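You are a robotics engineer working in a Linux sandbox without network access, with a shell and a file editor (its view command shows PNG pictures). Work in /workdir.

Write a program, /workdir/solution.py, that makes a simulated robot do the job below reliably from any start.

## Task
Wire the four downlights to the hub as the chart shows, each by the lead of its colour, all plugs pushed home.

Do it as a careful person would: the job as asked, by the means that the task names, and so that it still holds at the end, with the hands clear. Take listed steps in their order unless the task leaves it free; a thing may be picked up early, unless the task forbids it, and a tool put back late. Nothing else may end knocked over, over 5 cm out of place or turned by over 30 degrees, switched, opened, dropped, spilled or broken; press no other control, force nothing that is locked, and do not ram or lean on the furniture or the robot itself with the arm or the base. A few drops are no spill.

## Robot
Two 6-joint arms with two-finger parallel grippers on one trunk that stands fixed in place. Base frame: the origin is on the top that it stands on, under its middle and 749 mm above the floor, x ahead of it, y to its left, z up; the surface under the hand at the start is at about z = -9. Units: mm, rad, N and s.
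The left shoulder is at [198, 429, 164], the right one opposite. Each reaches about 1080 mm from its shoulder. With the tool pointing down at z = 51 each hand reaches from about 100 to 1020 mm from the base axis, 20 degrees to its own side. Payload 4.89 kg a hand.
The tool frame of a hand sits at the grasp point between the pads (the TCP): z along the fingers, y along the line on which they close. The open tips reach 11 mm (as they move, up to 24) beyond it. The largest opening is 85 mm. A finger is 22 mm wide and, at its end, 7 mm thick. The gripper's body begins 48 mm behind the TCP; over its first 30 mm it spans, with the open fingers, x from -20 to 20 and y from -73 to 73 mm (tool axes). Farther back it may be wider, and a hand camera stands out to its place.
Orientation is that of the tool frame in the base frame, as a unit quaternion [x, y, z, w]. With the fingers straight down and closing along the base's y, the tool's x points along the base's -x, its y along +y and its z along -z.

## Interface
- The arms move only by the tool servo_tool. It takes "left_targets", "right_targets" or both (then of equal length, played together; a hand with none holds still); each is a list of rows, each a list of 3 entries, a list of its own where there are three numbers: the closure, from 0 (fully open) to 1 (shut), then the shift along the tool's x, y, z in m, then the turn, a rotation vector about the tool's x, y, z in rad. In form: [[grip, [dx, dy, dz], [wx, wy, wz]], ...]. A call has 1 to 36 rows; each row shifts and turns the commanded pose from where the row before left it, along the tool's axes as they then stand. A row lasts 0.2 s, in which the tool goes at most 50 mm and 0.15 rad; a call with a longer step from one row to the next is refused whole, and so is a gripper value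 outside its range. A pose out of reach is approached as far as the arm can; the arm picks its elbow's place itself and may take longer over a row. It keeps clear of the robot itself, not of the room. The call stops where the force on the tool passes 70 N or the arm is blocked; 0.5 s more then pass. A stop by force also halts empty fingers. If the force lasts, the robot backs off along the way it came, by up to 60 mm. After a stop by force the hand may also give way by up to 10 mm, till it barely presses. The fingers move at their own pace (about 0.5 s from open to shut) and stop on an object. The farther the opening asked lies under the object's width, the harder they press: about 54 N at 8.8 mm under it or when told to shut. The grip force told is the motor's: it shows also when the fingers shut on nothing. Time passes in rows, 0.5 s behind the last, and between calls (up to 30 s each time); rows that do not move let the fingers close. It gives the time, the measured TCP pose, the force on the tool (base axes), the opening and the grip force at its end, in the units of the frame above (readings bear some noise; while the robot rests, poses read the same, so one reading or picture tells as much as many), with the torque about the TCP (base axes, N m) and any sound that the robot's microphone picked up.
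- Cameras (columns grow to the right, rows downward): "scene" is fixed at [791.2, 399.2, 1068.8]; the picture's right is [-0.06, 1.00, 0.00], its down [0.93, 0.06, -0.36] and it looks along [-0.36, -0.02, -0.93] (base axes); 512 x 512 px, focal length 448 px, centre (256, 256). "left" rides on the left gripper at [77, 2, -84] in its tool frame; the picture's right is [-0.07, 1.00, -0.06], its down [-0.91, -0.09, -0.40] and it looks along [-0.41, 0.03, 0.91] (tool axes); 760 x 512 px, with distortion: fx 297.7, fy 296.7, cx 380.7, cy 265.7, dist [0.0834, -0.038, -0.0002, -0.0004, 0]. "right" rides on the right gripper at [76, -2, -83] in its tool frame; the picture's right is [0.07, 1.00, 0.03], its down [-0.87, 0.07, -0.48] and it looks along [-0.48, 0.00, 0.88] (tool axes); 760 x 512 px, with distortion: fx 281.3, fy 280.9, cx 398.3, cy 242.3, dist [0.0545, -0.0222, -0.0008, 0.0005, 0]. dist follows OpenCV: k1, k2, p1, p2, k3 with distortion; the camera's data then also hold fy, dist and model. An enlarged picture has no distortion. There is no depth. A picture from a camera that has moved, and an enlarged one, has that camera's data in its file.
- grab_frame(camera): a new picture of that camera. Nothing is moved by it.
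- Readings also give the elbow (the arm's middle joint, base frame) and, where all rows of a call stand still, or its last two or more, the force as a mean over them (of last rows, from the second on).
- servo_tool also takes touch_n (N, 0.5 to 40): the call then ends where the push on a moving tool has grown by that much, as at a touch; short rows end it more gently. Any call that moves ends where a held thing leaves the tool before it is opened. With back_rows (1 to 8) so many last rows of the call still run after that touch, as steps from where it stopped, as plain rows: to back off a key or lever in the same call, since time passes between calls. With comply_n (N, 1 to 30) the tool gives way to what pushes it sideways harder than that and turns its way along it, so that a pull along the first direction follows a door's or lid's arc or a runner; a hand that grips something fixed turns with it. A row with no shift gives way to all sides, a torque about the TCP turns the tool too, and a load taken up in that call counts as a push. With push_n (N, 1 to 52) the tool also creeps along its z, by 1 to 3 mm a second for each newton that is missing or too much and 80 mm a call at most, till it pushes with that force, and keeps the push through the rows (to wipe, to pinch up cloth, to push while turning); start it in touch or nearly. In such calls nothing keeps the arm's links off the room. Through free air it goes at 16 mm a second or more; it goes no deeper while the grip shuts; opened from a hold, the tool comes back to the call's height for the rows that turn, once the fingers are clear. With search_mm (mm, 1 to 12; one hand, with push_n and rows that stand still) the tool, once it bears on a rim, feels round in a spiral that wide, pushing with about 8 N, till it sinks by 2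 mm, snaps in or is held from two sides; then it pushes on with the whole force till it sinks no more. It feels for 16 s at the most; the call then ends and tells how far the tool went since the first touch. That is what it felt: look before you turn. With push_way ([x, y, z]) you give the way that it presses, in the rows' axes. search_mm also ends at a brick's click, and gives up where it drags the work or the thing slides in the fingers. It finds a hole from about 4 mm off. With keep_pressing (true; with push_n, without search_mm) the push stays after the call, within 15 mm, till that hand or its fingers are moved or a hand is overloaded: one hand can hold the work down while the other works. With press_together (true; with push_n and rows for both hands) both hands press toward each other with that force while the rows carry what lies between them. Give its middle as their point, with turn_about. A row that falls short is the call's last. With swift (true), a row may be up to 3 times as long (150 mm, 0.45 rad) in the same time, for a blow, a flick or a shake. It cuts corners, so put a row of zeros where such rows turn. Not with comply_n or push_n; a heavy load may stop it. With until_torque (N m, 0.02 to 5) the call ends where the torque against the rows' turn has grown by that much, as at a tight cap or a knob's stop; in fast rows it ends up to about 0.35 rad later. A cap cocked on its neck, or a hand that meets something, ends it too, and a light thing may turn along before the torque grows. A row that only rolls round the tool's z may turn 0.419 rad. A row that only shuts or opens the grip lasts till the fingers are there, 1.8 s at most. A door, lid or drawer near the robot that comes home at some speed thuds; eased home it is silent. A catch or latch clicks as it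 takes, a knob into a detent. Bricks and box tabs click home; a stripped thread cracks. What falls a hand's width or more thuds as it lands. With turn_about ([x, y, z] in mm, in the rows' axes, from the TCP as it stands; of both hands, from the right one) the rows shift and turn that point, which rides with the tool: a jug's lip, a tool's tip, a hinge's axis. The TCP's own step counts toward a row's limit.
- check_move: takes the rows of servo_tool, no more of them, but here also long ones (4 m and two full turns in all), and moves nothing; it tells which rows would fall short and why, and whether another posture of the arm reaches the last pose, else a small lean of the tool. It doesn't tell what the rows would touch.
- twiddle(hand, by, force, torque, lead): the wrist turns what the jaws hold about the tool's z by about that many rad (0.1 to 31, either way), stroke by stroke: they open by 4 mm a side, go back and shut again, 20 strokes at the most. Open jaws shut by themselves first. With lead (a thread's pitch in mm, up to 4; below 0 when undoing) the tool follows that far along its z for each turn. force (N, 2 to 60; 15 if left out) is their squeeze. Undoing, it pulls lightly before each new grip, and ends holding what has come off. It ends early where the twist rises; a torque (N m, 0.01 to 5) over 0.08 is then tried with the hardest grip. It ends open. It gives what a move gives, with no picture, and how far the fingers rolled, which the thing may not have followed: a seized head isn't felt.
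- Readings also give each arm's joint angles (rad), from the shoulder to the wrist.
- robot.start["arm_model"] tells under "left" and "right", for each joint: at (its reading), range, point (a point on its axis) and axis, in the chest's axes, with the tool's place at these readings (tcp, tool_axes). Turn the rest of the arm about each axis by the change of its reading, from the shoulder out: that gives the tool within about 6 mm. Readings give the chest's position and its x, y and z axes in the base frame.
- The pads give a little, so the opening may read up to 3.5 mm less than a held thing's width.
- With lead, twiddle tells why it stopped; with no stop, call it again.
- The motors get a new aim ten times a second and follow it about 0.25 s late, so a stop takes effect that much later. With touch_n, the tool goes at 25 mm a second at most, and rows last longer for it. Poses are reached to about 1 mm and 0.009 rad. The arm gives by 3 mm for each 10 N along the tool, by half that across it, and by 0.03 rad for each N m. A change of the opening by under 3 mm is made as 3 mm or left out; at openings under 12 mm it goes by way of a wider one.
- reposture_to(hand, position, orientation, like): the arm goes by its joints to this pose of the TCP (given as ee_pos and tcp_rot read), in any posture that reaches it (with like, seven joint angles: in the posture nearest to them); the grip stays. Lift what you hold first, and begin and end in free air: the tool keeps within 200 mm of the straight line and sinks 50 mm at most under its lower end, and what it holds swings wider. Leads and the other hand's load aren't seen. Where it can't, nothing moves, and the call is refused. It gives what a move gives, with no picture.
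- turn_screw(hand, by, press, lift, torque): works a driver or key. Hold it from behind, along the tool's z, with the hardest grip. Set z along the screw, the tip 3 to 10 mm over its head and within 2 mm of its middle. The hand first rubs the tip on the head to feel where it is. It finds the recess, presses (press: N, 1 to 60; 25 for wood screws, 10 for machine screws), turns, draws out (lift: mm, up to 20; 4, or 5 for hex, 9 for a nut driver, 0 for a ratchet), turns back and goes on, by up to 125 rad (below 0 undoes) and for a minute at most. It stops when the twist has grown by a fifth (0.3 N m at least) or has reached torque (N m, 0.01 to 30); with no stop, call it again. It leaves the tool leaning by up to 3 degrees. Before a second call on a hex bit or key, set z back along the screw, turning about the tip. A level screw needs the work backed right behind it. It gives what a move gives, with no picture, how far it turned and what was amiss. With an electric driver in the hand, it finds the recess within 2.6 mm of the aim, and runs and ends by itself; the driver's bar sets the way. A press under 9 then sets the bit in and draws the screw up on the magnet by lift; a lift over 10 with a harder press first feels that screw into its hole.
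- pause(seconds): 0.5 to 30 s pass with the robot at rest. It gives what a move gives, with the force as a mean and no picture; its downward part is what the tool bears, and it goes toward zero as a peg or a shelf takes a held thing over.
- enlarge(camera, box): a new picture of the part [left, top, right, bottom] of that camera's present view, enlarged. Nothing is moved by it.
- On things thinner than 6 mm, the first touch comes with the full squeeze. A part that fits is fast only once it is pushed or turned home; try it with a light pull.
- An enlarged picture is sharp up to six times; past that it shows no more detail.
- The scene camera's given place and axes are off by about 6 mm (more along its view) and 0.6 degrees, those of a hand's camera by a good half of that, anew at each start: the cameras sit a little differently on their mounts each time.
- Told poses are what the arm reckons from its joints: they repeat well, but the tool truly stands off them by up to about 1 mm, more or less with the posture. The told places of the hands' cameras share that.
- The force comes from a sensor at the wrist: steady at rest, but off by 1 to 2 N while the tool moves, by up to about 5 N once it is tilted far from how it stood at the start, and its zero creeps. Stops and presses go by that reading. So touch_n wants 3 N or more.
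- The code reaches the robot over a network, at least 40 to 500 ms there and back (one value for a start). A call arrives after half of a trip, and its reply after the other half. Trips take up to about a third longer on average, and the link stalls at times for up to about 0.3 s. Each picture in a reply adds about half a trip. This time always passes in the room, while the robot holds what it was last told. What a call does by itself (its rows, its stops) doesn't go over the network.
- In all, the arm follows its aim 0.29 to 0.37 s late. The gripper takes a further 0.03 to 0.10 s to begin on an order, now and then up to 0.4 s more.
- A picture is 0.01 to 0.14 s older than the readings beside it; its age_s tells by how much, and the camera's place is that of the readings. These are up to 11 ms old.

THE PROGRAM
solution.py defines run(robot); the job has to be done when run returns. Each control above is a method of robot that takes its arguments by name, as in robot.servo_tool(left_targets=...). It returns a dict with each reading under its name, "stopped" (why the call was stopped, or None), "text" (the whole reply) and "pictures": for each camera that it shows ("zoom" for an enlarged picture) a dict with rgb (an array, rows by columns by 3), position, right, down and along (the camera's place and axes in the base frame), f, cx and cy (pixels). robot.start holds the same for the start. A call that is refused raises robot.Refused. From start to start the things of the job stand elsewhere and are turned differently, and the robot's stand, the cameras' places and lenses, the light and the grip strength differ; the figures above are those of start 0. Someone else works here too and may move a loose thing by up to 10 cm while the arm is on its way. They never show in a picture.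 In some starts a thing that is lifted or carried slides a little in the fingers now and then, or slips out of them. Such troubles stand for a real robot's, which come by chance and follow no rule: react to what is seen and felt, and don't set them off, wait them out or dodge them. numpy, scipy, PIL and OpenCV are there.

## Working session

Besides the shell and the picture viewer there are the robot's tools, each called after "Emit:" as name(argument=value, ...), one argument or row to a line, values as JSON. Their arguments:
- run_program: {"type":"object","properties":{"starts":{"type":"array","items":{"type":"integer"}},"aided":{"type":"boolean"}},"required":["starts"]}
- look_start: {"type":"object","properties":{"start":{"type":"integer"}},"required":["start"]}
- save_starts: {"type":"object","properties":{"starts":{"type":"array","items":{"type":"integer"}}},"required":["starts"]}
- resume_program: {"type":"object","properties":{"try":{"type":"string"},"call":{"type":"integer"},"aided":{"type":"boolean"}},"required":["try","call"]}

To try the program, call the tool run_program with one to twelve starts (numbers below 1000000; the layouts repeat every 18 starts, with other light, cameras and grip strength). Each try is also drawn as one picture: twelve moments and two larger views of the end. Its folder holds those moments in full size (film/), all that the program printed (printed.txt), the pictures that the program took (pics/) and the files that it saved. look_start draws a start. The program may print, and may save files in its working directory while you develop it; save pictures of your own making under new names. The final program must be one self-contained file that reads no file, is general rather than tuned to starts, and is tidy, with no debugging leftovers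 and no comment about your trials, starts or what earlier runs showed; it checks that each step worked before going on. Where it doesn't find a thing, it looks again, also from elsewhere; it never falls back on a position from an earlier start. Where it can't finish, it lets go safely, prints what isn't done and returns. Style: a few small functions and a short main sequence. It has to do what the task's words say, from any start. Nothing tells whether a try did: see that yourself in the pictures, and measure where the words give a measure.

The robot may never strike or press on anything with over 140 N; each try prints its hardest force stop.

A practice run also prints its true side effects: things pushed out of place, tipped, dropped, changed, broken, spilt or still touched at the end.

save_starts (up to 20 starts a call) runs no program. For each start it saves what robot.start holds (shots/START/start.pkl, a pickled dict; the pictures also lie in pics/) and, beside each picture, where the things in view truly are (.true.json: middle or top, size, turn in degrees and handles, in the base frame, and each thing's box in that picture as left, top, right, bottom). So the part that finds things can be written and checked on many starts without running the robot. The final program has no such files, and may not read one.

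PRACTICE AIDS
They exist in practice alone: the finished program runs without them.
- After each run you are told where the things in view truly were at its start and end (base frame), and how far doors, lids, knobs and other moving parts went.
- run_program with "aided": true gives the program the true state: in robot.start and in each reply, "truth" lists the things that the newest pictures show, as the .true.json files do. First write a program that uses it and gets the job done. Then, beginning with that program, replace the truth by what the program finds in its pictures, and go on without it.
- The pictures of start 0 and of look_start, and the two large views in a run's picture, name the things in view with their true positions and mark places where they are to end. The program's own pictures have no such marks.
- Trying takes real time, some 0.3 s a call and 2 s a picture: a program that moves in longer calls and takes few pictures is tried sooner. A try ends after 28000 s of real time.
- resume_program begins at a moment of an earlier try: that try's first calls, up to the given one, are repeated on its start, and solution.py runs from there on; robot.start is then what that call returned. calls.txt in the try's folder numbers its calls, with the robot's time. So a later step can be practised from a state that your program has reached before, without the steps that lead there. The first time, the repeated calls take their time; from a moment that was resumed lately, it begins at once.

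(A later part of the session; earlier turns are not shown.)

```bash
cd /workdir && cat src/c_plug.py src/d_grasp.py src/e_arm.py
```

```text
# ---------------------------------------------------------------- the plugs

def rings(*sections):
    """Points round a plug's axis, for each (x, radius)."""
    return np.array([turn(0, 0, angle) @ [x, radius, 0] for angle in range(0, 360, 30) for x, radius in sections])


def rounded_box(half, radius):
    ways = grid([0, 1], [0, 1], [0, 1]).reshape(-1, 3)[1:]
    corner = np.array(half) + radius * (ways / np.linalg.norm(ways, axis=1)[:, None] - 1)
    return (grid([-1, 1], [-1, 1], [-1, 1]).reshape(-1, 1, 3) * corner).reshape(-1, 3)


COLOURED_PARTS = (rounded_box([BODY_HALF, BODY_SIDE, BODY_SIDE], 1.6),
                  rings((3 - BODY_HALF, 4.4), (-BODY_HALF - SLEEVE, 2.5)))
# What a fit leaves out: the barrel, the cable and, of a held plug, what the fingers shade or mirror.
BARREL_ZONE = rings((BODY_HALF, 2.7), (BODY_HALF + BARREL, 2.7))
CABLE_ZONE = rings((-BODY_HALF - SLEEVE - 2, 2), (-45, 12))
FINGER_ZONE = grid([-9, 8], [-20, 20], BODY_SIDE).reshape(-1, 3)


def outside_outline(view, plug, pixels, parts=COLOURED_PARTS):
    """How far each pixel lies outside the outline of a plug's convex parts, in mm."""
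    distances = []
    for part in parts:
        corners = view.project(plug.world(part))
        hull = corners[cv2.convexHull(corners.astype(np.float32), returnPoints=False)[:, 0]]
        normals = (np.roll(hull, -1, axis=0) - hull)[:, ::-1] * [1, -1]
        normals /= np.linalg.norm(normals, axis=1)[:, None] + 1e-9
        distances.append((normals @ pixels.T - (normals * hull).sum(1)[:, None]).max(0))
    return np.min(distances, axis=0) * abs((plug.origin - view.position) @ view.axes[:, 2]) / view.f


def evidence(view, board, colour, points):
    """At each point: how much of the colour shows, and how far the view there is unhindered."""
    seen = view.sample(view.colours, points)
    own = seen[..., COLOURS.index(colour)]
    free = np.clip(1 + own - seen.sum(-1), 0, 1) * view.sample(view.rgb, points).any(-1)
    for height in (20, 35, HUB_TOP - 0.1):
        z = board.world([0, 0, height])[2]
        free[in_fittings(board, view.slide(points, z)) & (z > points[..., 2])] = 0
    return own, np.maximum(ndimage.minimum_filter(free, 3), ndimage.minimum_filter(own, 3))


def find_plugs(view, board, colour, points):
    """Plugs of a colour on a level 1 mm grid of points, as (plug, score), best first."""
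    own, free = evidence(view, board, colour, points)
    vote = np.pad((2 * own - 1) * free, 45)
    offsets = grid(np.arange(-34, 35), np.arange(-34, 35), 0)[:, :, 0] / board.scale
    stencils = []
    for angle in range(0, 360, 10):
        x, y, _ = np.moveaxis(offsets @ turn(angle), -1, 0)
        body = (np.abs(x) < BODY_HALF) & (np.abs(y) < BODY_SIDE)
        tail = (x < -BODY_HALF - 3) & (x > -31) & (np.abs(y) < 1.8)
        nose = (x > BODY_HALF + 3) & (x < BODY_HALF + 10) & (np.abs(y) < BODY_SIDE)
        flanks = (x < BODY_HALF) & (x > -28) & (np.abs(y) < 12) & (np.abs(y) > np.where(x < -16, 5, 8))
        stencils.append(np.float32(sum(weight * part / part.sum() for weight, part in
                                       ((0.5, body), (0.15, tail), (-0.15, nose), (-0.2, flanks)))))
    found = []
    for i, j in peaks(cv2.GaussianBlur(own, (0, 0), 4.5), 21, 0.4)[:6]:
        scores = np.array([cv2.matchTemplate(vote[i:i + 91, j:j + 91], s, cv2.TM_CCORR) for s in stencils])
        k, di, dj = np.unravel_index(scores.argmax(), scores.shape)
        rows, columns = points[1, 0] - points[0, 0], points[0, 1] - points[0, 0]
        place = points[i, j] + (di - 11) * rows + (dj - 11) * columns
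        found.append((Frame(place, heading(rows) + 10 * k, board.scale), scores.max()))
    found.sort(key=lambda item: -item[1])
    return [(plug, score) for n, (plug, score) in enumerate(found) if score > 0.4
            and all(np.linalg.norm(plug.origin - better.origin) > 11 for better, _ in found[:n])]


def fit_plug(views, board, colour, guess, slack=(10, 10, 10, 20, 15, 15), ignore=()):
    """The plug near guess whose outline best fits the views, and the share that doesn't fit.

    slack is how far guess may be off: along its x, y, z and in yaw, pitch, roll.
    """
    targets = []
    for view in views:
        span = np.arange(-40, 40, 0.5)
        points = guess.origin + grid(span, span, 0)[:, :, 0]
        own, free = evidence(view, board, colour, points)
        pixels = view.project(points).reshape(-1, 2)
        near = outside_outline(view, guess, pixels) < 7
        near &= outside_outline(view, guess, pixels, (BARREL_ZONE, CABLE_ZONE, *ignore)) > 1
        targets.append((view, pixels[near], cv2.GaussianBlur(own, (0, 0), 1).ravel()[near],
                        ndimage.minimum_filter(free, 3).ravel()[near]))

    def moved(x):
        return Frame(guess.origin + guess.axes @ x[:3], guess.yaw + x[3], guess.scale,
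                     guess.pitch + x[4], guess.roll + x[5])

    def covers(x):
        return [ndtr(-outside_outline(view, moved(x), pixels) / 0.55) for view, pixels, _, _ in targets]

    own, free = (np.concatenate([target[k] for target in targets]) for k in (2, 3))
    fit = least_squares(lambda x: np.append(free * (np.concatenate(covers(x - 10)) - own), 2 * (x - 10) / slack),
                        np.full(6, 10.0), diff_step=1e-3, method="lm", ftol=1e-4, max_nfev=250)
    cover = free * np.concatenate(covers(fit.x - 10))
    return moved(fit.x - 10), 1 - np.minimum(cover, own).sum() / (cover.sum() + 1)


# ---------------------------------------------------------------- grasps

@dataclass
class Grasp:
    pose: np.ndarray
    opening: float
    cost: float
    firm: bool      # good enough to plug in with, not just to shift the plug


def finger_points(opening):
    """Points on both fingers, in tool axes."""
    rise = np.array([0, 6, 12, 18, 20, 27, 34, 41, 47, 54, 62, 72])
    thick = np.interp(rise, [18, 20, 47, 72], [7.5, 14, 32, 50])
    wide = np.interp(rise, [18, 20, 47], [11, 13.5, 19.5])
    return np.concatenate([np.column_stack([along * wide, side * (opening / 2 + thick), FINGERTIP - rise])
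                           for along in (-1, -0.5, 0, 0.5, 1) for side in (-1, 1)] +
                          [np.column_stack([along * wide, side * (opening + thick) / 2, FINGERTIP - rise])
                           for along in (-1, 1) for side in (-1, -0.6, 0.6, 1)])


def clutter(view, plug, points):
    """How much of the points something coloured other than the plug covers, from 0 to 1."""
    beside = outside_outline(view, plug, view.project(points)) > 1.2
    x, y, _ = plug.local(points).T
    beside &= (x > 0) | (np.abs(y) > 4)
    return np.mean(view.sample(view.colours, points[None])[0].max(-1) * beside)


def plan_grasp(view, board, plug, arm):
    """The best way to take a plug that keeps the fingers off the fittings and other leads, or None."""
    best = None
    yaw = arm.within_wrist(np.array([*plug.origin, plug.yaw, 0, 0]))[3]
    width = 2 * BODY_SIDE * plug.scale + 0.4 * abs(wrap(yaw - plug.yaw))
    slope = plug.pitch if abs(plug.pitch) > 3 else 0.0
    options = itertools.product({-2: 0, 1: 0.5, -7: 0.5, -12: 2, -24: 6, -36: 8}.items(),    # along the plug
                                {0: 0, -15: 1.5, -30: 5, 15: 5}.items(),                      # leaning ahead
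                                {0: 0, 10: 1, -10: 1, 20: 5, -20: 5, 30: 8, -30: 8}.items(),  # leaning aside
                                {(9, 0): 0, (5, 0): 0.5, (5, 1): 0.7, (5, -1): 0.7}.items())  # play, offset
    for option in sorted(options, key=lambda option: sum(cost for _, cost in option)):
        (along, lean, roll, (play, aside)), costs = zip(*option)
        if best and sum(costs) >= best.cost:
            break
        tips = plug.world([along, aside, 0])
        pose = arm.within_wrist(np.array([*tips, yaw, np.clip(slope + lean, -40, 40), roll]))
        axes = tool_axes(pose)
        between = grid(np.linspace(-12, 12, 17), np.linspace(-1, 1, 25) * (width + play) / 2, 0).reshape(-1, 3)
        beneath = between + np.sign(between) * [0, 8, 0]
        pinched, trodden = (clutter(view, plug, tips + points @ axes.T) for points in (between, beneath))
        fingers = tips + (finger_points(width + play) - [0, 0, FINGERTIP]) @ axes.T
        floor = min(board.origin[2], plug.origin[2] - BODY_SIDE * plug.scale + 2) + (4.5 if trodden > 0.01 else 1)
        sink = min(BODY_SIDE * plug.scale, (fingers[:, 2].min() - floor) / -axes[2, 2])
        cost = sum(costs) + 150 * pinched + 15 * trodden
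        if not in_fittings(board, fingers + sink * axes[:, 2], 1.5).any() and not (best and best.cost <= cost):
            best = Grasp(shifted(pose, (sink - FINGERTIP) * axes[:, 2]), width + play, cost, max(costs) < 5)
    return best


# ---------------------------------------------------------------- the arms

class Arm:
    """One arm, driven through poses [x, y, z, yaw, pitch, roll] (see tool_axes)."""

    def __init__(self, robot, side):
        self.robot, self.side, self.reply = robot, side, robot.start
        self.opening = 85.0
        self.heard = ""
        model = robot.start["arm_model"][side]
        self.base = np.array(model["point"][0])
        self.offset = abs(np.subtract(model["tcp"], self.base) @ model["axis"][1])
        self.pose = self.measured

    def __getitem__(self, name):
        return np.array(self.reply[f"{self.side}_{name}"], float)

    @property
    def measured(self):
        axes = Rotation.from_quat(self["tcp_rot"]).as_matrix() * [1, -1, -1]
        yaw, pitch, roll = Rotation.from_matrix(axes).as_euler("ZYX", degrees=True)
        joints = np.degrees(self["joint angles"])
        wound = 180 + (joints[-1] - joints[0]) * (1 if self.side == "left" else -1)
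        return np.array([*self["ee_pos"], wound + wrap(yaw - wound), pitch, roll])

    def within_wrist(self, pose):
        """The pose with its yaw brought into the left wrist's range there."""
        wrist = (pose[:3] - 240 * tool_axes(pose)[:, 2] - self.base)[:2]
        middle = 180 + heading(wrist) + np.degrees(np.arcsin(min(1, self.offset / np.linalg.norm(wrist))))
        return np.array([*pose[:3], middle + min(20 + wrap(pose[3] - middle - 20), 171), *pose[4:]])

    def move(self, *poses, opening=None, step=45.0, **options):
        """Go through the poses; tells whether the arm got to the end unstopped."""
        self.opening = self.opening if opening is None else opening
        path = [self.pose]
        for pose in poses:
            change = np.asarray(pose, float) - path[-1]
            count = np.ceil(max(1, np.linalg.norm(change[:3]) / step, np.abs(change[3:]).sum() / 8.4))
            path.extend(np.linspace(path[-1], pose, int(count) + 1)[1:])
        return all(self.play(path[i:i + 37], options) for i in range(0, len(path) - 1, 36))

    def play(self, path, options):
        """One servo call along the path."""
        rows = [[1 - self.opening / 85, ((b - a)[:3] @ tool_axes(a) / 1000).tolist(),
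                 Rotation.from_matrix(tool_axes(a).T @ tool_axes(b)).as_rotvec().tolist()]
                for a, b in zip(path, path[1:])]
        self.reply = self.robot.servo_tool(**{f"{self.side}_targets": rows}, **options)
        self.heard += str(self.reply.get("heard", ""))
        miss = self.measured - path[-1]
        strayed = np.linalg.norm(miss[:3]) > 2.5 or np.abs(miss[3:]).max() > 1
        if self.reply["stopped"] or set(options) - {"touch_n"}:
            self.pose = self.measured
        elif np.linalg.norm(self["wrist_force"]) > 4:
            self.pose = path[-1]
        else:
            self.pose = path[-1] + (1 if strayed else 0.3) * miss
        return not self.reply["stopped"]

    def shift(self, vector, **options):
        return self.move(shifted(self.pose, vector), **options)

    def grip(self, opening):
        self.move(self.pose, opening=opening)
        return float(self["grip_width"])


def shifted(pose, vector):
    return pose + np.array([*vector, 0, 0, 0])


class Eye:
    """The camera on an arm's hand."""

    def __init__(self, arm):
        self.arm = arm
        view, axes = View(arm.robot.start["pictures"][arm.side]), tool_axes(arm.measured)
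        self.lens = view
        self.place, self.axes = (view.position - arm["ee_pos"]) @ axes, axes.T @ view.axes
        self.error, self.white = np.zeros(6), np.ones(3)

    def pose_for(self, position, yaw, pitch=0.0):
        """The tool pose that puts the camera at position."""
        pose = np.array([*position, yaw, pitch, 0])
        return self.arm.within_wrist(shifted(pose, -tool_axes(pose) @ self.place))

    def look(self, points):
        """An enlarged view of the part of the room that holds the points."""
        pose = self.arm.measured
        ahead = ((np.reshape(points, (-1, 3)) - pose[:3]) @ tool_axes(pose) - self.place) @ self.axes
        pixels = self.lens.centre + self.lens.f * ahead[:, :2] / np.maximum(ahead[:, 2:], 1)
        return View(enlarge(self.arm.robot, self.arm.side, pixels), self.error, self.white)


def enlarge(robot, camera, pixels):
    """An enlarged picture of the box round the pixels."""
    size = np.array(robot.start["pictures"][camera]["rgb"].shape[1::-1])
    low = np.clip(pixels.min(0), 0, size - 60)
    high = np.clip(pixels.max(0), low + 60, size)
    return robot.enlarge(camera=camera, box=[int(v) for v in (*low, *high)])["pictures"]["zoom"]
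```

```bash
cd /workdir && cat src/f_job.py
```

```text
# ---------------------------------------------------------------- the job

class Job:
    """What is known of the board, and the steps that work on it."""

    def __init__(self, robot):
        self.robot = robot
        self.hand, self.holder = Arm(robot, "left"), Arm(robot, "right")
        self.eye = Eye(self.hand)
        self.board = self.hub_top = self.lamp_marks = self.plan = None
        self.chart, self.home = {}, set()
        self.held = None        # the held plug, in the axes of the upright hand

    def travel(self, pose, **options):
        """Take the empty hand to a pose, over the top of the fittings."""
        pose = self.hand.within_wrist(np.asarray(pose, float))
        clear = self.board.world([0, 0, HUB_TOP])[2] + FINGERTIP + 25
        way = [shifted(p, (clear - p[2]) * UP) for p in (self.hand.pose, pose) if p[2] < clear]
        if not self.hand.move(*way, pose, **options):
            raise Failed("the arm was stopped on its way")

    def look_from(self, position, yaw, pitch, points):
        self.travel(self.eye.pose_for(position, yaw, pitch))
        return self.eye.look(points)

    def overview(self):
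        """A view of the whole board from above."""
        board = self.board
        return self.look_from(board.world([40, 0, 460]), board.yaw + 180, -14,
                              board.world(grid([-150, 220], [-290, 290], [0, HUB_TOP])))

    def raise_hands(self):
        """Both hands up, and the holding one out to its own side."""
        for arm in (self.hand, self.holder):
            arm.shift(max(0, 360 - arm.pose[2]) * UP, opening=20)
        self.holder.move([560, -250, 340, self.holder.pose[3], 0, 0])

    def spot(self):
        """Find the board roughly, with the scene camera or else from over the table."""
        for place in (None, [450, 250], [500, 0], [450, 450]):
            if place:
                self.hand.move(self.eye.pose_for([*place, 560], 220, -12))
            picture = enlarge(self.robot, "left" if place else "scene", np.array([[0, 0], [9999, 9999]]))
            board = spot_board(View(picture))
            log("spot", place, board and board_likeness(View(picture), board))  # DEV
            if board:
                return board
        raise Failed("the board is not to be seen")

    def feel_hub(self):
        """The height of the hub's top, by touch."""
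        top = self.board.world([(HUB[0] + FACE_X) / 2, 20, HUB_TOP])
        self.travel([*top + (FINGERTIP + 30) * UP, self.board.yaw + 180, 0, 0], opening=12)
        if self.hand.shift(-55 * UP, step=2, touch_n=4):
            raise Failed("the hub is not where it seemed to be")
        return self.hand.measured[2] - FINGERTIP

    def measure_board(self):
        """Fix the board's place and the hand camera's mount from several views of the lamps."""
        board = self.board = self.spot()
        hub_top = self.hub_top or self.feel_hub()
        views = []
        for y, yaw in ((-160, 180), (-160, 270), (-160, 110), (160, 90), (160, 180)):
            pair = board.world(grid([-165, -60], [y - 100, y + 100], HUB_TOP))
            place = board.world([LAMPS[0, 0], y, HUB_TOP]) + turn(board.yaw + yaw) @ [35, 0, 150 if yaw == 180 else 190]
            views.append(self.look_from(place, board.yaw + yaw, 0, pair))
        views.append(self.overview())
        sightings = [(view.picture, see_lamps(view, board)) for view in views]
        log("lamps", [list(s[1]) for s in sightings])  # DEV
        self.board, self.eye.error = adjust(board, sightings, hub_top)
        self.eye.white = rim_colour(View(views[-1].picture, self.eye.error), self.board)
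        self.hub_top = hub_top
        self.lamp_marks = self.lamp_places(self.overview())
        log_board(self)  # DEV

    def lamp_places(self, view):
        """Where the view shows the lamps, in the board's frame; NaN for those not found."""
        centres = [lens_centre(view, lamp, self.board.scale) for lamp in self.board.world(LAMPS)]
        return self.board.local(np.array([np.full(3, np.nan) if c is None else c for c in centres]))

    def read_chart(self):
        """The colour for each socket, from the chart that stands behind the board."""
        board = self.board
        behind = board.world(grid([-290, -420], [-350, 350], [40, 240]))
        for place, yaw, pitch in (([-20, -20, 350], 180, -62), ([-60, -150, 330], 155, -62),
                                  ([-60, 100, 330], 195, -62), ([60, 0, 260], 180, -75)):
            chart = chart_colours(self.look_from(board.world(place), board.yaw + yaw, pitch, behind))
            if chart:
                return chart
        raise Failed("the chart can't be read")

    def holder_pose(self, spot=(-120, -285), lift=0.0):
        """The holding hand, leaning in along the row of lights, with its fingertips over a spot."""
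        pose = np.array([*self.board.world([*spot, HUB_TOP]), self.board.yaw + 270, 40, 0])
        return shifted(pose, lift * UP - tool_axes(pose) @ [11, 0, FINGERTIP])

    def ready_holder(self):
        waiting = self.holder_pose(lift=20)
        self.holder.move(shifted(waiting, 170 * UP), waiting, opening=0)

    @contextmanager
    def board_held(self, socket):
        """Keep the board pressed down, so that a push into the socket can't slide it."""
        arm = self.holder
        above = self.holder_pose(HOLD_SPOTS[socket], 16)
        try:
            arm.move(above, shifted(above, -10 * UP))
            if np.linalg.norm((arm.measured - above)[:2]) > 5 or arm.shift(-14 * UP, step=3, touch_n=4):
                raise Failed("the other hand found no hold on the board")
            arm.move(*[arm.pose] * 8, push_n=40, push_way=(-UP @ tool_axes(arm.pose)).tolist(), keep_pressing=True)
            log("hold", arm["wrist_force"] @ self.board.axes)  # DEV
            yield
        finally:
            arm.shift(15 * UP, step=5)
            arm.move([*arm.pose[:2], *above[2:]], self.holder_pose(lift=20))

    def survey(self):
        """Take a new overview, and follow the board where it has crept a little."""
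        view, board = self.overview(), self.board
        now = self.lamp_places(view)
        seen = ~np.isnan(now + self.lamp_marks)[:, 0]
        was, now = self.lamp_marks[seen], now[seen]
        log("survey", seen, (now - was)[:, :2].ravel())  # DEV
        if seen.sum() < 3 or np.abs(now - was).max() > 12:
            self.lamp_marks = None
            raise Failed("the board has been moved")
        if np.abs(now - was).max() > 0.5:
            yaw = heading(now[-1] - now[0]) - heading(was[-1] - was[0])
            self.board = Frame(board.world(now.mean(0) - turn(yaw) @ was.mean(0)), board.yaw + yaw, board.scale)
        self.plan = view

    def seat(self, socket, out=0.0):
        """A plug that is home in a socket, or that many mm out of it."""
        board = self.board
        place = board.world([FACE_X + BODY_HALF, SOCKET_Y[socket], SOCKET_Z]) + out * board.axes[:, 0]
        return Frame(place, board.yaw + 180, board.scale)

    def loose_plugs(self, colour):
        """The plugs of a colour that are in none of their sockets, from light A's side on."""
        board, view = self.board, self.plan
        points = board.origin + grid(np.arange(-110, 260), np.arange(-330, 330), BODY_SIDE)[:, :, 0] @ board.axes.T
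        seats = [view.slide(self.seat(s).origin, points[0, 0, 2]) for s in self.home if self.chart[s] == colour]
        found = find_plugs(view, board, colour, points)
        log(" found", colour, [(board.local(p.origin)[:2].round().tolist(), round(wrap(p.yaw - board.yaw)), round(float(s), 2)) for p, s in found])  # DEV
        plugs = [plug for plug, _ in found if all(np.linalg.norm(plug.origin - seat) > 9 for seat in seats)]
        return sorted(plugs[:2 - len(seats)], key=lambda plug: board.local(plug.origin)[1])

    def choose(self, tries):
        """The next (socket, plug, place of the lead's other plug).

        Leads near the sockets go first, so that none is laid over one still to be taken,
        and of a lead the plug that has least far to go, unless that would drag the other along.
        """
        choices = []
        for colour in {self.chart[socket] for socket in self.chart.keys() - self.home}:
            both = [socket for socket in SOCKET_Y if self.chart[socket] == colour]
            sockets = [socket for socket in both if socket not in self.home]
            plugs = self.loose_plugs(colour)
            if len(plugs) == 1 and self.board.local(plugs[0].origin)[1] > 0:
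                sockets.reverse()
            ends = plugs + [self.seat(socket) for socket in both if socket in self.home]
            for socket, plug in zip(sockets, plugs):
                seat = self.seat(socket, 50).origin
                other = next((end.origin for end in ends if end is not plug), seat)
                grasp = plan_grasp(self.plan, self.board, plug, self.hand)
                cost = np.mean([self.board.local(end.origin)[0] for end in ends]) - 60 * (len(sockets) == 1)
                cost += 0.03 * np.linalg.norm(seat - plug.origin) + 12 * (np.linalg.norm(seat - other) > LEAD - 50)
                cost += 2 * (min(grasp.cost, 15) if grasp else 20) + 30 * tries[socket]
                choices.append((cost, socket, plug, other))
        log("choices", sorted((round(c[0]), c[1]) for c in choices))  # DEV
        if not choices:
            raise Failed("no loose plug is to be seen")
        return min(choices, key=lambda choice: choice[0])[1:]

    def inspect(self, colour, plug):
        """A loose plug's exact pose from two close views, and the one from above."""
        board = self.board
        around = plug.world(grid([-55, 45], [-45, 45], [0, 25]))
        above = np.array([*plug.origin[:2], board.world([0, 0, HUB_TOP])[2] + 150])
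        aside = 70 * plug.axes[:, 1] * np.sign(plug.axes[:, 1] @ board.axes[:, 0] + 1e-6)
        side, top = (self.look_from(place, plug.yaw, -10, around) for place in (above + aside, above))
        found = find_plugs(top, board, colour, plug.origin + grid(np.arange(-45, 45), np.arange(-45, 45), 0)[:, :, 0])
        if not found:
            raise Failed(f"the {colour} plug has gone from its place")
        plug = min(found, key=lambda item: np.linalg.norm(item[0].origin - plug.origin))[0]
        guesses = [replace(plug, origin=top.slide(plug.origin, board.origin[2] + z)) for z in range(-6, 70, 2)]
        patch = grid(np.arange(-12, 13, 2), np.arange(-7, 8), 0)[:, :, 0]
        plug = max(guesses, key=lambda guess: evidence(side, board, colour, guess.world(patch))[0].sum())
        for _ in range(2):
            plug, misfit = fit_plug([side, top], board, colour, plug)
        log_plug("inspect", self, colour, plug, misfit)  # DEV
        if misfit > 0.3:
            raise Failed(f"the {colour} plug can't be made out")
        return plug, top

    def pick(self, colour, plug):
        """Take a plug; tells whether the grasp is good enough to plug it in."""
        hand = self.hand
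        plug, view = self.inspect(colour, plug)
        grasp = plan_grasp(view, self.board, plug, hand)
        if not grasp:
            raise Failed(f"the fingers can't get at the {colour} plug")
        log("grasp", plug.local(grasp.pose[:3]), grasp.pose[3:] - [plug.yaw, 0, 0], grasp.opening, grasp.cost, grasp.firm)  # DEV
        down = tool_axes(grasp.pose)[:, 2]
        self.travel(shifted(grasp.pose, -65 * down), opening=grasp.opening)
        hand.move(grasp.pose, touch_n=7)
        short = (grasp.pose - hand.measured)[:3] @ down
        log("down", short, hand.measured - grasp.pose, hand["wrist_force"], hand["grip_width"])  # DEV
        if short > 8:
            hand.shift(-30 * down)
            raise Failed(f"something is in the way of the {colour} plug")
        excess = hand.grip(0) - 2 * BODY_SIDE * plug.scale
        pose = hand.measured
        self.held = Frame((plug.origin - pose[:3]) @ turn(*pose[3:]) * [1, 0, 1], 0, plug.scale, plug.pitch - pose[4])
        log("gripped", excess, self.held.origin, self.held.pitch, hand["wrist_force"])  # DEV
        return grasp.firm and abs(excess) < 1.5

    def pose_with(self, plug):
        """The tool pose that brings the held plug to this level place."""
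        pose = np.array([*plug.origin, plug.yaw, -self.held.pitch, 0])
        return shifted(pose, -turn(*pose[3:]) @ self.held.origin)

    def held_plug(self):
        pose = self.hand.measured
        return Frame(pose[:3] + turn(*pose[3:]) @ self.held.origin, pose[3], self.held.scale,
                     pose[4] + self.held.pitch, pose[5])

    def check_held(self, colour):
        """Look whether the plug still sits in the fingers as it was taken."""
        plug = guess = self.held_plug()
        view = self.eye.look(guess.world(grid([-35, 30], [-22, 22], [-10, 10])))
        for _ in range(2):
            plug, misfit = fit_plug([view], self.board, colour, plug, (3, 1, 1, 1, 8, 0.1), [FINGER_ZONE])
        sight = (guess.origin - view.position) / np.linalg.norm(guess.origin - view.position)
        slid = np.cross(plug.origin - guess.origin, sight) @ guess.axes[:, 1]
        log_plug("held", self, colour, plug, misfit, guess.local(plug.origin), "slid", slid, self.hand["grip_width"])  # DEV
        if misfit > 0.3 or abs(slid) > 1.8 or abs(plug.pitch - guess.pitch) > 7:
            raise Failed(f"the {colour} plug has shifted in the fingers")

    def carry(self, socket, other):
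        """Bring the held plug before its socket, round the front of the leads that are in."""
        board, plug = self.board, self.held_plug()
        x, y, z = board.local(plug.origin)
        goal = SOCKET_Y[socket]
        passed = [s for s in self.home if self.chart[s] != self.chart[socket] and (y < SOCKET_Y[s]) != (goal < SOCKET_Y[s])]
        front = 175 if len(passed) > 1 else max(x, 50)
        height = max(z, 40)
        corners = board.world([[x + 5, y, height], [front, y, height], [front, goal, height], [10, goal, 45]])
        places = np.concatenate([np.linspace(a, b, 2 + int(np.linalg.norm(b - a) / 20))[1:]
                                 for a, b in zip([plug.origin, *corners], corners)])
        reach = max(LEAD - 40, np.linalg.norm(plug.origin - other))
        places = other + (places - other) * np.minimum(1, reach / np.linalg.norm(places - other, axis=1))[:, None]
        places[:, 2] = np.maximum(places[:, 2], plug.origin[2])
        share = np.clip(np.linspace(-0.25, 1.3, len(places)), 0, 1)
        yaws = plug.yaw + share * (self.hand.within_wrist(self.pose_with(self.seat(socket)))[3] - plug.yaw)
        if not self.hand.move(*[self.pose_with(Frame(p, yaw)) for p, yaw in zip(places, yaws)], touch_n=8):
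            raise Failed("the plug didn't get to its socket")
        log("carried", self.hand["wrist_force"] @ board.axes)  # DEV

    def insert(self, socket):
        """Push the held plug into the socket, giving way sideways, till it snaps."""
        hand, board = self.hand, self.board
        barrel = BARREL * board.scale
        home = hand.within_wrist(self.pose_with(self.seat(socket)))
        before = shifted(home, (barrel + 4) * board.axes[:, 0])
        hand.move([*before[:2], hand.pose[2], *before[3:]], before, touch_n=8)
        hand.move(before)
        with self.board_held(socket):
            hand.heard, rest, give = "", hand["wrist_force"], np.zeros(3)
            for out in np.arange(barrel - 1, -18, -2.5):
                hand.move(shifted(home, board.axes @ (give + [out, 0, 0])))
                force = (hand["wrist_force"] - rest) @ board.axes
                to_go = (hand.measured - home)[:3] @ board.axes[:, 0]
                log("  push", round(out, 1), (hand.measured - home)[:3] @ board.axes, force, hand.heard)  # DEV
                if "snap" in hand.heard:
                    hand.move(hand.measured)
                    self.home.add(socket)
                    return
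                if force[0] > (15 if to_go > barrel - 2.5 else 45) or to_go < -5:
                    break
                give += 0.1 * force * [0, 1, 2]
            hand.move(before, step=5)
        raise Failed(f"the plug didn't go into socket {socket}")

    def let_go(self):
        hand = self.hand
        hand.grip(hand["grip_width"] + 8)
        self.held = None
        hand.shift(-45 * tool_axes(hand.pose)[:, 2], step=15)

    def lay_down(self):
        """Put the held plug on a free part of the board."""
        board, plug = self.board, self.held_plug()
        if self.hand["grip_width"] > 1.5:
            points = board.world(grid(np.arange(35, 130, 2), np.arange(-200, 200, 2), BODY_SIDE)[:, :, 0])
            room = 2 * ndimage.distance_transform_edt(self.plan.sample(self.plan.colours, points).max(-1) < 0.2)
            score = np.minimum(room, 28) - 0.15 * np.linalg.norm(points - plug.origin, axis=-1)
            pose = self.hand.within_wrist(self.pose_with(Frame(points.reshape(-1, 3)[score.argmax()], plug.yaw)))
            away = shifted(self.hand.pose, board.axes @ [5, 0, max(0, 25 - board.local(plug.origin)[2])])
            if self.hand.move(away, shifted(pose, 20 * UP), touch_n=10):
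                self.hand.move(pose, touch_n=4)
        self.let_go()

    def plug_in(self, socket, plug, other):
        colour = self.chart[socket]
        log("=== plug", socket, colour)  # DEV
        if not self.pick(colour, plug):
            raise Failed(f"the {colour} plug has to be taken anew")
        if np.linalg.norm(self.held_plug().origin - self.seat(socket, 5).origin) > 7:
            self.carry(socket, other)
            self.check_held(colour)
        self.insert(socket)
        self.let_go()

    def verify(self):
        """Look at each plug from close by, and strike out those that are not home."""
        board = self.board
        for group in ("AB", "1234", "CD"):
            seats = np.array([self.seat(socket).origin for socket in group])
            around = seats[:, None] + grid([-45, 45], [-45, 45], 0).reshape(-1, 3) @ board.axes.T
            view = self.look_from(seats.mean(0) + board.axes @ [15, 0, 200], board.yaw + 180, -14, around)
            for socket in group:
                seat = self.seat(socket)
                plug, misfit = fit_plug([view], board, self.chart[socket], seat, (5, 1, 0.1, 2, 0.1, 0.1))
                log("verify", socket, seat.local(plug.origin), misfit)  # DEV
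                if misfit > 0.3 or seat.local(plug.origin)[0] < -2:
                    self.home.discard(socket)


def run(robot):
    job, tries = Job(robot), Counter()
    for _ in range(14):
        try:
            if job.lamp_marks is None:
                job.raise_hands()
                job.measure_board()
                job.ready_holder()
            job.chart = job.chart or job.read_chart()
            if job.home == set(SOCKET_Y):
                job.verify()
                if job.home == set(SOCKET_Y):
                    break
            job.survey()
            socket, plug, other = job.choose(tries)
            tries[socket] += 1
            job.plug_in(socket, plug, other)
        except (Failed, robot.Refused) as trouble:
            print(trouble)
            log("FAILED", trouble)  # DEV
            if job.held:
                job.lay_down()
    job.survey()  # DEV
    job.raise_hands()
    print("home", sorted(job.home))
```

```bash
cd /workdir && cat dev/wrap.py dev/build.sh dev/lg.sh dev/ed.py dev/pv.py dev/lib.py; ls; ls runs 2>/dev/null | tail -30
```

```text
# ---- dev logging
import pickle as _pk, time as _time
np.set_printoptions(precision=2,suppress=True,linewidth=250)
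_LOG=open('log.txt','w'); _REC=[]; _ST={'clock':0,'truth':None}
def log(*a):
    a=[round(float(x),2) if isinstance(x,(float,np.floating)) else x for x in a]
    print(f"[{len(_REC)} {_ST['clock']}]",*a,file=_LOG,flush=True)
class _Spy:
    def __init__(s,r): s.r=r; s.start=r.start; s.Refused=r.Refused; _pk.dump(r.start,open('start.pkl','wb'))
    def __getattr__(s,name):
        def call(**kw):
            out=getattr(s.r,name)(**kw)
            _REC.append((name,kw,{k:v for k,v in out.items() if k!='pictures'}))
            if 'clock' in out: _ST['clock']=out['clock']
            if out.get('pictures'):
                _ST['truth']=out.get('truth')
                for p in out['pictures'].values():
                    q=dict(p); q['rgb']=cv2.imencode('.png',p['rgb'])[1]; q['truth']=out.get('truth'); _pk.dump(q,open(f'p{len(_REC):03d}.pkl','wb'))
            extra=[l for l in out['text'].split('\n') if name=='servo_tool' and not l.startswith(('right_','chest','left_','left joints','right joints','clock'))]
            if extra: log('  >',' | '.join(e[:110] for e in extra))
            return out
        return call
_run=run
def run(robot):
    t=_time.process_time()
    try: _run(_Spy(robot))
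    finally:
        _pk.dump(_REC,open('rec.pkl','wb')); log('cpu',_time.process_time()-t)
def _tb():
    t=[t for t in (_ST['truth'] or []) if t['name']=='downlight board']
    return t[0] if t else None
def log_board(job):
    b=job.board; t=_tb()
    log('board',b.origin,b.yaw,round(b.scale,4),'err',job.eye.error*[1,1,1,57,57,57],'white',job.eye.white,t and (t['centre'],t['yaw'],t['size']))
    _pk.dump((b.origin,b.yaw,b.scale,job.eye.error,job.eye.white),open('cal.pkl','wb'))
def log_plug(tag,job,colour,p,*more):
    b=job.board; ts=[t for t in (_ST['truth'] or []) if t['name']==colour+' plug']; tr=''
    if ts:
        t=min(ts,key=lambda t:np.linalg.norm(p.origin-t['centre'])); tr=f"true {(t['centre']-p.origin)@turn(p.yaw)} tilt {t['tilt']}"
    log(tag,colour,b.local(p.origin),np.array([wrap(p.yaw-b.yaw),p.pitch,p.roll]),*more,tr)
    _FITS.append((len(_REC),tag,colour,p.origin,p.yaw,p.pitch,p.roll,b.origin,b.yaw,b.scale)); _pk.dump(_FITS,open('fits.pkl','wb'))
_FITS=[]
cd /workdir; cat src/*.py $1 dev/wrap.py > solution.py; python -m py_compile solution.py && wc -l solution.py
# brief log
grep -vE " found | push |survey|hold \[|stopped in row . \(right|stopped in row [0-9]+ \(right|carried|choices" /workdir/runs/$1/log.txt | cut -c1-${2:-165}
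import re
class F:
    def __init__(s,p): s.p='/workdir/src/'+p; s.t=open(s.p).read()
    def __enter__(s): return s
    def __exit__(s,*a):
        if a[0] is None: open(s.p,'w').write(s.t)
    def rep(s,a,b):
        assert s.t.count(a)==1,(s.t.count(a),a); s.t=s.t.replace(a,b)
    def fn(s,name,new):
        m=re.search(r'^( *)def '+name+r'\(.*?(?=\n+(?: {0,%d}\S)|\Z)'%len(re.search(r'^( *)def '+name+r'\(',s.t,re.M).group(1)),s.t,re.M|re.S)
        tail=s.t[m.end():]
        s.t=s.t[:m.start()]+new.strip('\n')+(tail if new.strip() else tail.lstrip('\n'))
        if not s.t.endswith('\n'): s.t+='\n'
# usage: pv.py cols width run:k[m] ...   (m = colour mask)
import sys
from lib import *
cols,w=int(sys.argv[1]),int(sys.argv[2]); ims=[]; run=None
for a in sys.argv[3:]:
    if ':' in a: run,a=a.split(':')
    p=P(run,int(a.rstrip('m'))); im=p['rgb']
    if a.endswith('m'):
        v=View(p,white=load(f'/workdir/runs/{run}/cal.pkl')[4]); im=np.clip(v.colours@np.array([[0,80,255],[255,255,0],[255,0,0],[0,255,0]]),0,255).astype('uint8')
    im=Image.fromarray(im); h=int(w*512/760); im.thumbnail((w,h),Image.LANCZOS); c=Image.new('RGB',(w,h)); c.paste(im); c=np.array(c); cv2.putText(c,a,(3,14),0,.5,(255,0,255),1); ims.append(c)
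while len(ims)%cols: ims.append(0*ims[0])
Image.fromarray(np.vstack([np.hstack(ims[i:i+cols]) for i in range(0,len(ims),cols)])).save('/workdir/v/m.png')
import glob, numpy as np
np.set_printoptions(precision=3,suppress=True,linewidth=200)
def log(*a): print(*a)
for f in sorted(glob.glob('/workdir/src/*.py')): exec(compile(open(f).read(),f,'exec'))
from geo import load, pic_of, pngpic, json, Image
def undist(p):
    if 'dist' not in p: return p
    K=np.array([[p['f'],0,p['cx']-.5],[0,p['fy'],p['cy']-.5],[0,0,1]]); K2=K.copy(); K2[1,1]=p['f']
    q=dict(p); q['rgb']=cv2.undistort(p['rgb'],K,np.array(p['dist']),None,K2); del q['dist']; return q
def true_board(things):
    b=[t for t in things if t['name']=='downlight board'][0]; s=b['size'][0]/480
    return Frame(np.array([*b['centre'][:2],b['foot_top_z'][0]+11.4*s]),b['yaw']-90,s)
def P(run,k):
    q=load(f'/workdir/runs/{run}/p{k:03d}.pkl'); q['rgb']=cv2.imdecode(q['rgb'],1); return q
__pycache__
dev
pics
runs
shots
solution.py
src
start0
v
003_start0
004_start0
005_start0
006_start0
007_start19
007_start2
007_start9
008_start0
008_start5
009_start5
010_start15
010_start3
011_start10
011_start15
011_start5
011_start8
012_start10
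012_start15
012_start3
012_start9
```

```bash
cd /workdir && ls runs/012_start3 | head -50; ls runs/012_start3/film; ls shots; sh dev/lg.sh 012_start3 200
```

```text
cal.pkl
calls.txt
film
film.png
fits.pkl
log.txt
p004.pkl
p008.pkl
p010.pkl
p012.pkl
p014.pkl
p016.pkl
p018.pkl
p020.pkl
p023.pkl
p025.pkl
p027.pkl
p029.pkl
p034.pkl
p054.pkl
p056.pkl
p058.pkl
p063.pkl
p069.pkl
p071.pkl
p073.pkl
p078.pkl
p084.pkl
p086.pkl
p088.pkl
p093.pkl
p099.pkl
p101.pkl
p103.pkl
p108.pkl
p127.pkl
p129.pkl
p131.pkl
p136.pkl
p156.pkl
p158.pkl
p160.pkl
p165.pkl
p167.pkl
p169.pkl
p174.pkl
p176.pkl
p178.pkl
p183.pkl
p203.pkl
00_0s.png
01_24s.png
02_50s.png
03_83s.png
04_109s.png
05_148s.png
06_186s.png
07_237s.png
08_296s.png
09_397s.png
10_491s.png
11_620s.png
0
1
10
1000
11
12
13
14
15
16
17
18
19
2
20
2001
21
22
23
3
30002
4
400003
5
55555
6
7
8
9
999999
[4 4.9] spot None 0.79
[6 13.0]   > stopped in row 12 (left hand): the force on the tool changed by as much as was asked; the commanded pose now l
[18 35.7] lamps [[0, 1], [0, 1], [0, 1], [2, 3], [2, 3], [0, 1, 2, 3]]
[18 35.7] adjust 0.19 0.56
[20 37.6] board [503.32 286.64  11.23] 48.58 1.06 err [-0.02  1.36 -0.01  0.07 -0.36  0.03] white [1.09 0.95 0.96] ([503.0, 286.0, 32.0], 139.0, [509.0, 329.0, 66.0])
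[23 46.2] chart Counter({(2, 1, 1, 2, 3, 4, 4, 3): 40, (4, 2, 4, 2, 3, 1, 1, 3): 2, (1, 3, 3, 1, 4, 2, 2, 4): 1, (4, 2, 4, 1, 2, 3, 1, 3): 1, (4, 2, 4, 1, 2, 3, 3, 1): 1})
[25 49.8] === plug C green
[29 56.2] inspect green [ 31.98 199.96   8.46] [88.8  -0.3  -3.03] 0.01 true [-0.44  0.1  -3.21] tilt 90
[29 56.2] grasp [-1.91 -0.88 16.61] [0. 0. 0.] 21.73 0.0 True
[31 61.8] down 0.27 [-0.1  -0.53  0.27  0.17  0.26  0.02] [0.4 0.7 0.3] 22.6
[32 63.1] gripped 0.17 [  2.4   -0.   -18.09] -0.52 [0.1 0.7 1.1]
[34 70.9] held green [  9.01 120.34  44.17] [179.53  -0.58   0.04] 0.01 [ 1.04 -0.26 -0.12] slid 0.96 12.9 true [-1.27  0.28 -3.07] tilt 90
[47 91.0]   > heard: snap
[54 102.4] === plug 4 green
[58 108.6] inspect green [   0.13 -154.13    8.08] [-91.72   0.3   -2.1 ] 0.01 true [ 0.42 -0.42 -2.8 ] tilt 90
[58 108.6] grasp [-2.1   2.53 18.26] [ -0.   0. -10.] 21.73 1.0 True
[60 114.4] down -0.19 [ 0.04  0.47 -0.26  0.06 -0.1   0.05] [0.4 0.7 0.6] 21.5
[61 115.7] gripped 0.57 [  2.51  -0.   -19.89] 0.4 [0.3 0.6 1.3]
[63 130.3] held green [ 9.02 54.47 45.2 ] [-178.63    7.37    0.01] 0.03 [ 0.96 -0.35  0.14] slid 0.74 13.3 true [-0.4   0.53 -1.17] tilt 90
[63 130.3] FAILED the green plug has shifted in the fingers
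[65 138.3]   > stopped in row 1 (left hand): the force on the tool changed by as much as was asked; the commanded pose now li
[69 144.0] === plug 4 green
[73 149.3] inspect green [ 35.93 149.89  12.12] [-168.42    0.76    0.99] 0.02 true [-0.37 -0.6  -3.09] tilt 86
[73 149.3] grasp [-2.22 -1.71 17.09] [ 0.  0. 10.] 17.73 2.39 True
[75 155.3] down 0.39 [-0.15 -0.17  0.39 -0.03 -0.04 -0.08] [-0.4  0.8  0.5] 17.8
[76 156.6] gripped 0.57 [  1.85  -0.   -18.71] 0.9 [-1.   0.8  3.5]
[78 164.9] held green [ 7.68 54.79 44.4 ] [-179.81   -1.82    0.28] 0.04 [ 2.31 -0.65 -0.46] slid 2.28 13.3 true [-2.58  0.21 -5.32] tilt 88
[78 164.9] FAILED the green plug has shifted in the fingers
[80 169.5]   > stopped in row 1 (left hand): the force on the tool changed by as much as was asked; the commanded pose now li
[84 174.8] === plug 4 green
[88 180.1] inspect green [35.26 50.21 16.53] [-164.41  -13.11   48.53] 0.03 true [ -0.49  -1.5  -10.76] tilt 86
[88 180.1] grasp [-2.   12.46 11.01] [  0.   -13.11   0.  ] 17.73 0.64 True
[90 185.9] down -0.23 [ 0.42 -0.57 -0.16 -0.14  0.18 -0.1 ] [0.3 1.  0.7] 17.8
[91 187.2] gripped 0.17 [  2.09  -0.   -17.44] -0.26 [0.5 1.  0.8]
[93 191.5] held green [ 7.84 53.69 44.61] [177.91  35.03  -0.05] 0.1 [ 2.44  0.12 -0.39] slid 2.32 12.9 true [-5.9  -0.26 -9.55] tilt 73
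[93 191.5] FAILED the green plug has shifted in the fingers
[95 197.4]   > stopped in row 1 (left hand): the force on the tool changed by as much as was asked; the commanded pose now li
[99 202.8] === plug B blue
[103 209.6] inspect blue [  71.98 -176.79    8.53] [-84.35  -0.51  -5.82] 0.03 true [ 0.38  0.47 -3.28] tilt 90
[103 209.6] grasp [-1.85 -1.69 16.54] [0. 0. 0.] 21.73 0.0 True
[105 215.3] down -0.1 [-0.19 -0.18 -0.1   0.24 -0.14 -0.07] [0.  0.1 0.3] 21.5
[106 216.7] gripped 0.17 [  2.12   0.   -17.62] -0.37 [-0.2  0.3  1.1]
[108 224.1] held blue [   8.41 -119.42   45.05] [179.99  -1.39   0.19] 0.02 [ 1.64 -0.11 -0.14] slid 1.48 12.9 true [-0.88  0.3  -3.01] tilt 89
[120 242.4]   > heard: snap
[127 252.7] === plug 1 blue
[131 258.4] inspect blue [ -6.84 170.18   8.42] [113.99  -0.18  -0.99] 0.01 true [-0.94  0.33 -3.17] tilt 90
[131 258.4] grasp [-1.95 -0.29 16.63] [0. 0. 0.] 17.73 0.5 True
[133 264.0] down 0.2 [-0.12  0.14  0.2   0.29 -0.11  0.02] [0.7 0.2 0.2] 17.8
[134 265.3] gripped 0.17 [  2.02   0.   -18.04] -0.07 [0.6 0.4 0.5]
[136 281.0] held blue [  8.91 -54.02  45.28] [179.58   0.98   0.1 ] 0.03 [ 0.58 -0.23  0.29] slid 0.31 12.9 true [-1.19 -0.44 -3.26] tilt 90
[149 300.5]   > heard: snap
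[156 311.1] === plug 4 green
[160 316.6] inspect green [ 30.34 -10.87   9.71] [117.16   3.62  -7.98] 0.01 true [-0.12 -0.21 -2.53] tilt 87
[160 316.6] grasp [ 1.   -1.5  17.83] [0.   3.62 0.  ] 17.73 4.11 True
[162 322.5]   > stopped in row 2 (left hand): the force on the tool changed by as much as was asked; the commanded pose now li
[162 322.5] down 8.3 [ 0.21  0.64  8.32  0.1   0.18 -0.12] [0.5 0.6 1.5] 17.8
[163 323.6] FAILED something is in the way of the green plug
[165 326.7] === plug 4 green
[169 332.4] inspect green [ 28.39 -12.5    9.87] [121.08   3.    -5.44] 0.01 true [-0.26  0.08 -2.7 ] tilt 86
[169 332.4] grasp [ 0.1  -0.63 17.05] [0. 0. 0.] 17.73 3.9 True
[171 338.3]   > stopped in row 2 (left hand): the force on the tool changed by as much as was asked; the commanded pose now li
[171 338.3] down 8.07 [ 0.67  0.22  8.07 -0.   -0.1   0.12] [0.3 0.5 1.5] 17.8
[172 339.4] FAILED something is in the way of the green plug
[174 342.3] === plug 3 red
[178 349.2] inspect red [ 102.33 -195.65    9.66] [-74.97   0.25   2.72] 0.01 true [-0.06 -0.58 -4.48] tilt 90
[178 349.2] grasp [-2.07  0.79 16.61] [0. 0. 0.] 21.73 0.0 True
[180 354.8] down -0.33 [ 0.09 -0.34 -0.33  0.13  0.    0.  ] [ 0.4 -0.3  0.2] 21.5
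[181 356.1] gripped 0.17 [  1.89   0.   -17.52] 0.25 [ 0.6 -0.5  0.1]
[183 376.8] held red [ 8.87 18.74 44.74] [-179.94   -1.92    0.16] 0.02 [ 1.6  -0.25 -0.38] slid 1.61 12.9 true [-2.3   0.34 -3.68] tilt 90
[196 397.0]   > heard: snap
[203 407.3] === plug D red
[207 413.7] inspect red [ 70.07 207.75   8.03] [94.47  0.68 -4.54] 0.01 true [-0.02 -0.33 -2.74] tilt 90
[207 413.7] grasp [-2.2  -1.32 16.58] [0. 0. 0.] 21.73 0.0 True
[209 419.4] down 0.19 [0.11 0.13 0.19 0.2  0.07 0.22] [0.8 0.2 0.5] 21.5
[210 421.3] gripped 0.17 [  2.14  -0.   -17.85] 0.6 [ 0.9 -0.1  0.5]
[212 427.1] held red [  9.35 200.14  44.59] [179.49  -0.64  -0.34] 0.01 [ 0.67  0.05 -0.14] slid 0.66 12.9 true [-1.16 -0.05 -2.52] tilt 91
[224 446.6]   > heard: snap
[231 458.7] === plug 4 green
[235 464.1] inspect green [ 26.81 -13.44   9.7 ] [124.01   2.6   -6.06] 0.01 true [ 0.1  -0.02 -2.52] tilt 87
[235 464.1] grasp [ 0.21 -0.83 17.21] [0. 0. 0.] 17.73 5.54 True
[237 469.9]   > stopped in row 2 (left hand): the force on the tool changed by as much as was asked; the commanded pose now li
[237 469.9] down 7.67 [ 0.68  0.14  7.67 -0.03 -0.01 -0.11] [0.7 0.4 1.8] 17.8
[238 471.3] gripped -11.23 [ -0.36  -0.   -26.78] 2.5 [0.2 1.4 2.6]
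[238 471.3] FAILED the green plug has to be taken anew
[242 477.0] === plug 4 green
[246 482.3] inspect green [ 21.56 -18.06   9.76] [136.66   3.18  -4.51] 0.01 true [ 0.16  0.54 -3.58] tilt 86
[246 482.3] grasp [ 1.   -2.39 17.61] [0.   3.18 0.  ] 17.73 8.34 True
[248 488.2] down 1.95 [ 0.59  1.19  1.99 -0.08  0.04 -0.2 ] [1.  0.6 5.7] 18.1
[249 489.6] gripped 0.17 [ -0.29   0.   -20.07] -0.28 [ 1.5 -1.4  4.4]
[250 491.3]   > stopped in row 2 (left hand): the force on the tool changed by as much as was asked; the commanded pose now li
[250 491.3] FAILED the plug didn't get to its socket
[251 494.8]   > stopped in row 3 (left hand): the force on the tool changed by as much as was asked; the commanded pose now li
[255 501.0] === plug 2 yellow
[259 507.8] inspect yellow [136.42 204.69   8.13] [74.9   1.37 -9.73] 0.01 true [ 0.32 -0.14 -2.85] tilt 90
[259 507.8] grasp [-2.4  -2.81 16.39] [0. 0. 0.] 21.73 0.0 True
[261 513.5] down 0.16 [ 0.35 -0.5   0.16  0.08  0.05  0.1 ] [0.9 0.  0.7] 21.5
[262 514.8] gripped 0.17 [  2.81   0.   -18.15] 1.31 [ 0.7 -0.1  1.2]
[264 534.7] held yellow [  8.98 -17.6   45.07] [179.73   0.85  -0.01] 0.01 [ 0.74 -0.12  0.11] slid 0.58 12.9 true [-0.93 -0.3  -3.03] tilt 91
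[276 553.6]   > heard: snap
[283 563.7] === plug A yellow
[287 570.2] inspect yellow [ 117.67 -157.     10.  ] [-64.79   0.81  26.16] 0.0 true [ 0.28 -0.27 -2.84] tilt 90
[287 570.2] grasp [-2.23  7.33 14.93] [0. 0. 0.] 21.73 0.0 True
[289 575.9] down 0.09 [ 0.24  0.19  0.09 -0.02  0.21 -0.14] [ 1.  -0.6  0.6] 21.5
[290 577.1] gripped 0.57 [  2.01  -0.   -17.55] 0.59 [ 0.9 -0.6  0.7]
[292 585.9] held yellow [   7.61 -198.98   44.31] [-179.86   -1.18    0.02] 0.02 [ 1.71 -0.3  -0.23] slid 1.61 13.3 true [-1.44  0.12 -3.22] tilt 91
[304 603.8]   > heard: snap
[314 620.0] cpu 19.33
```

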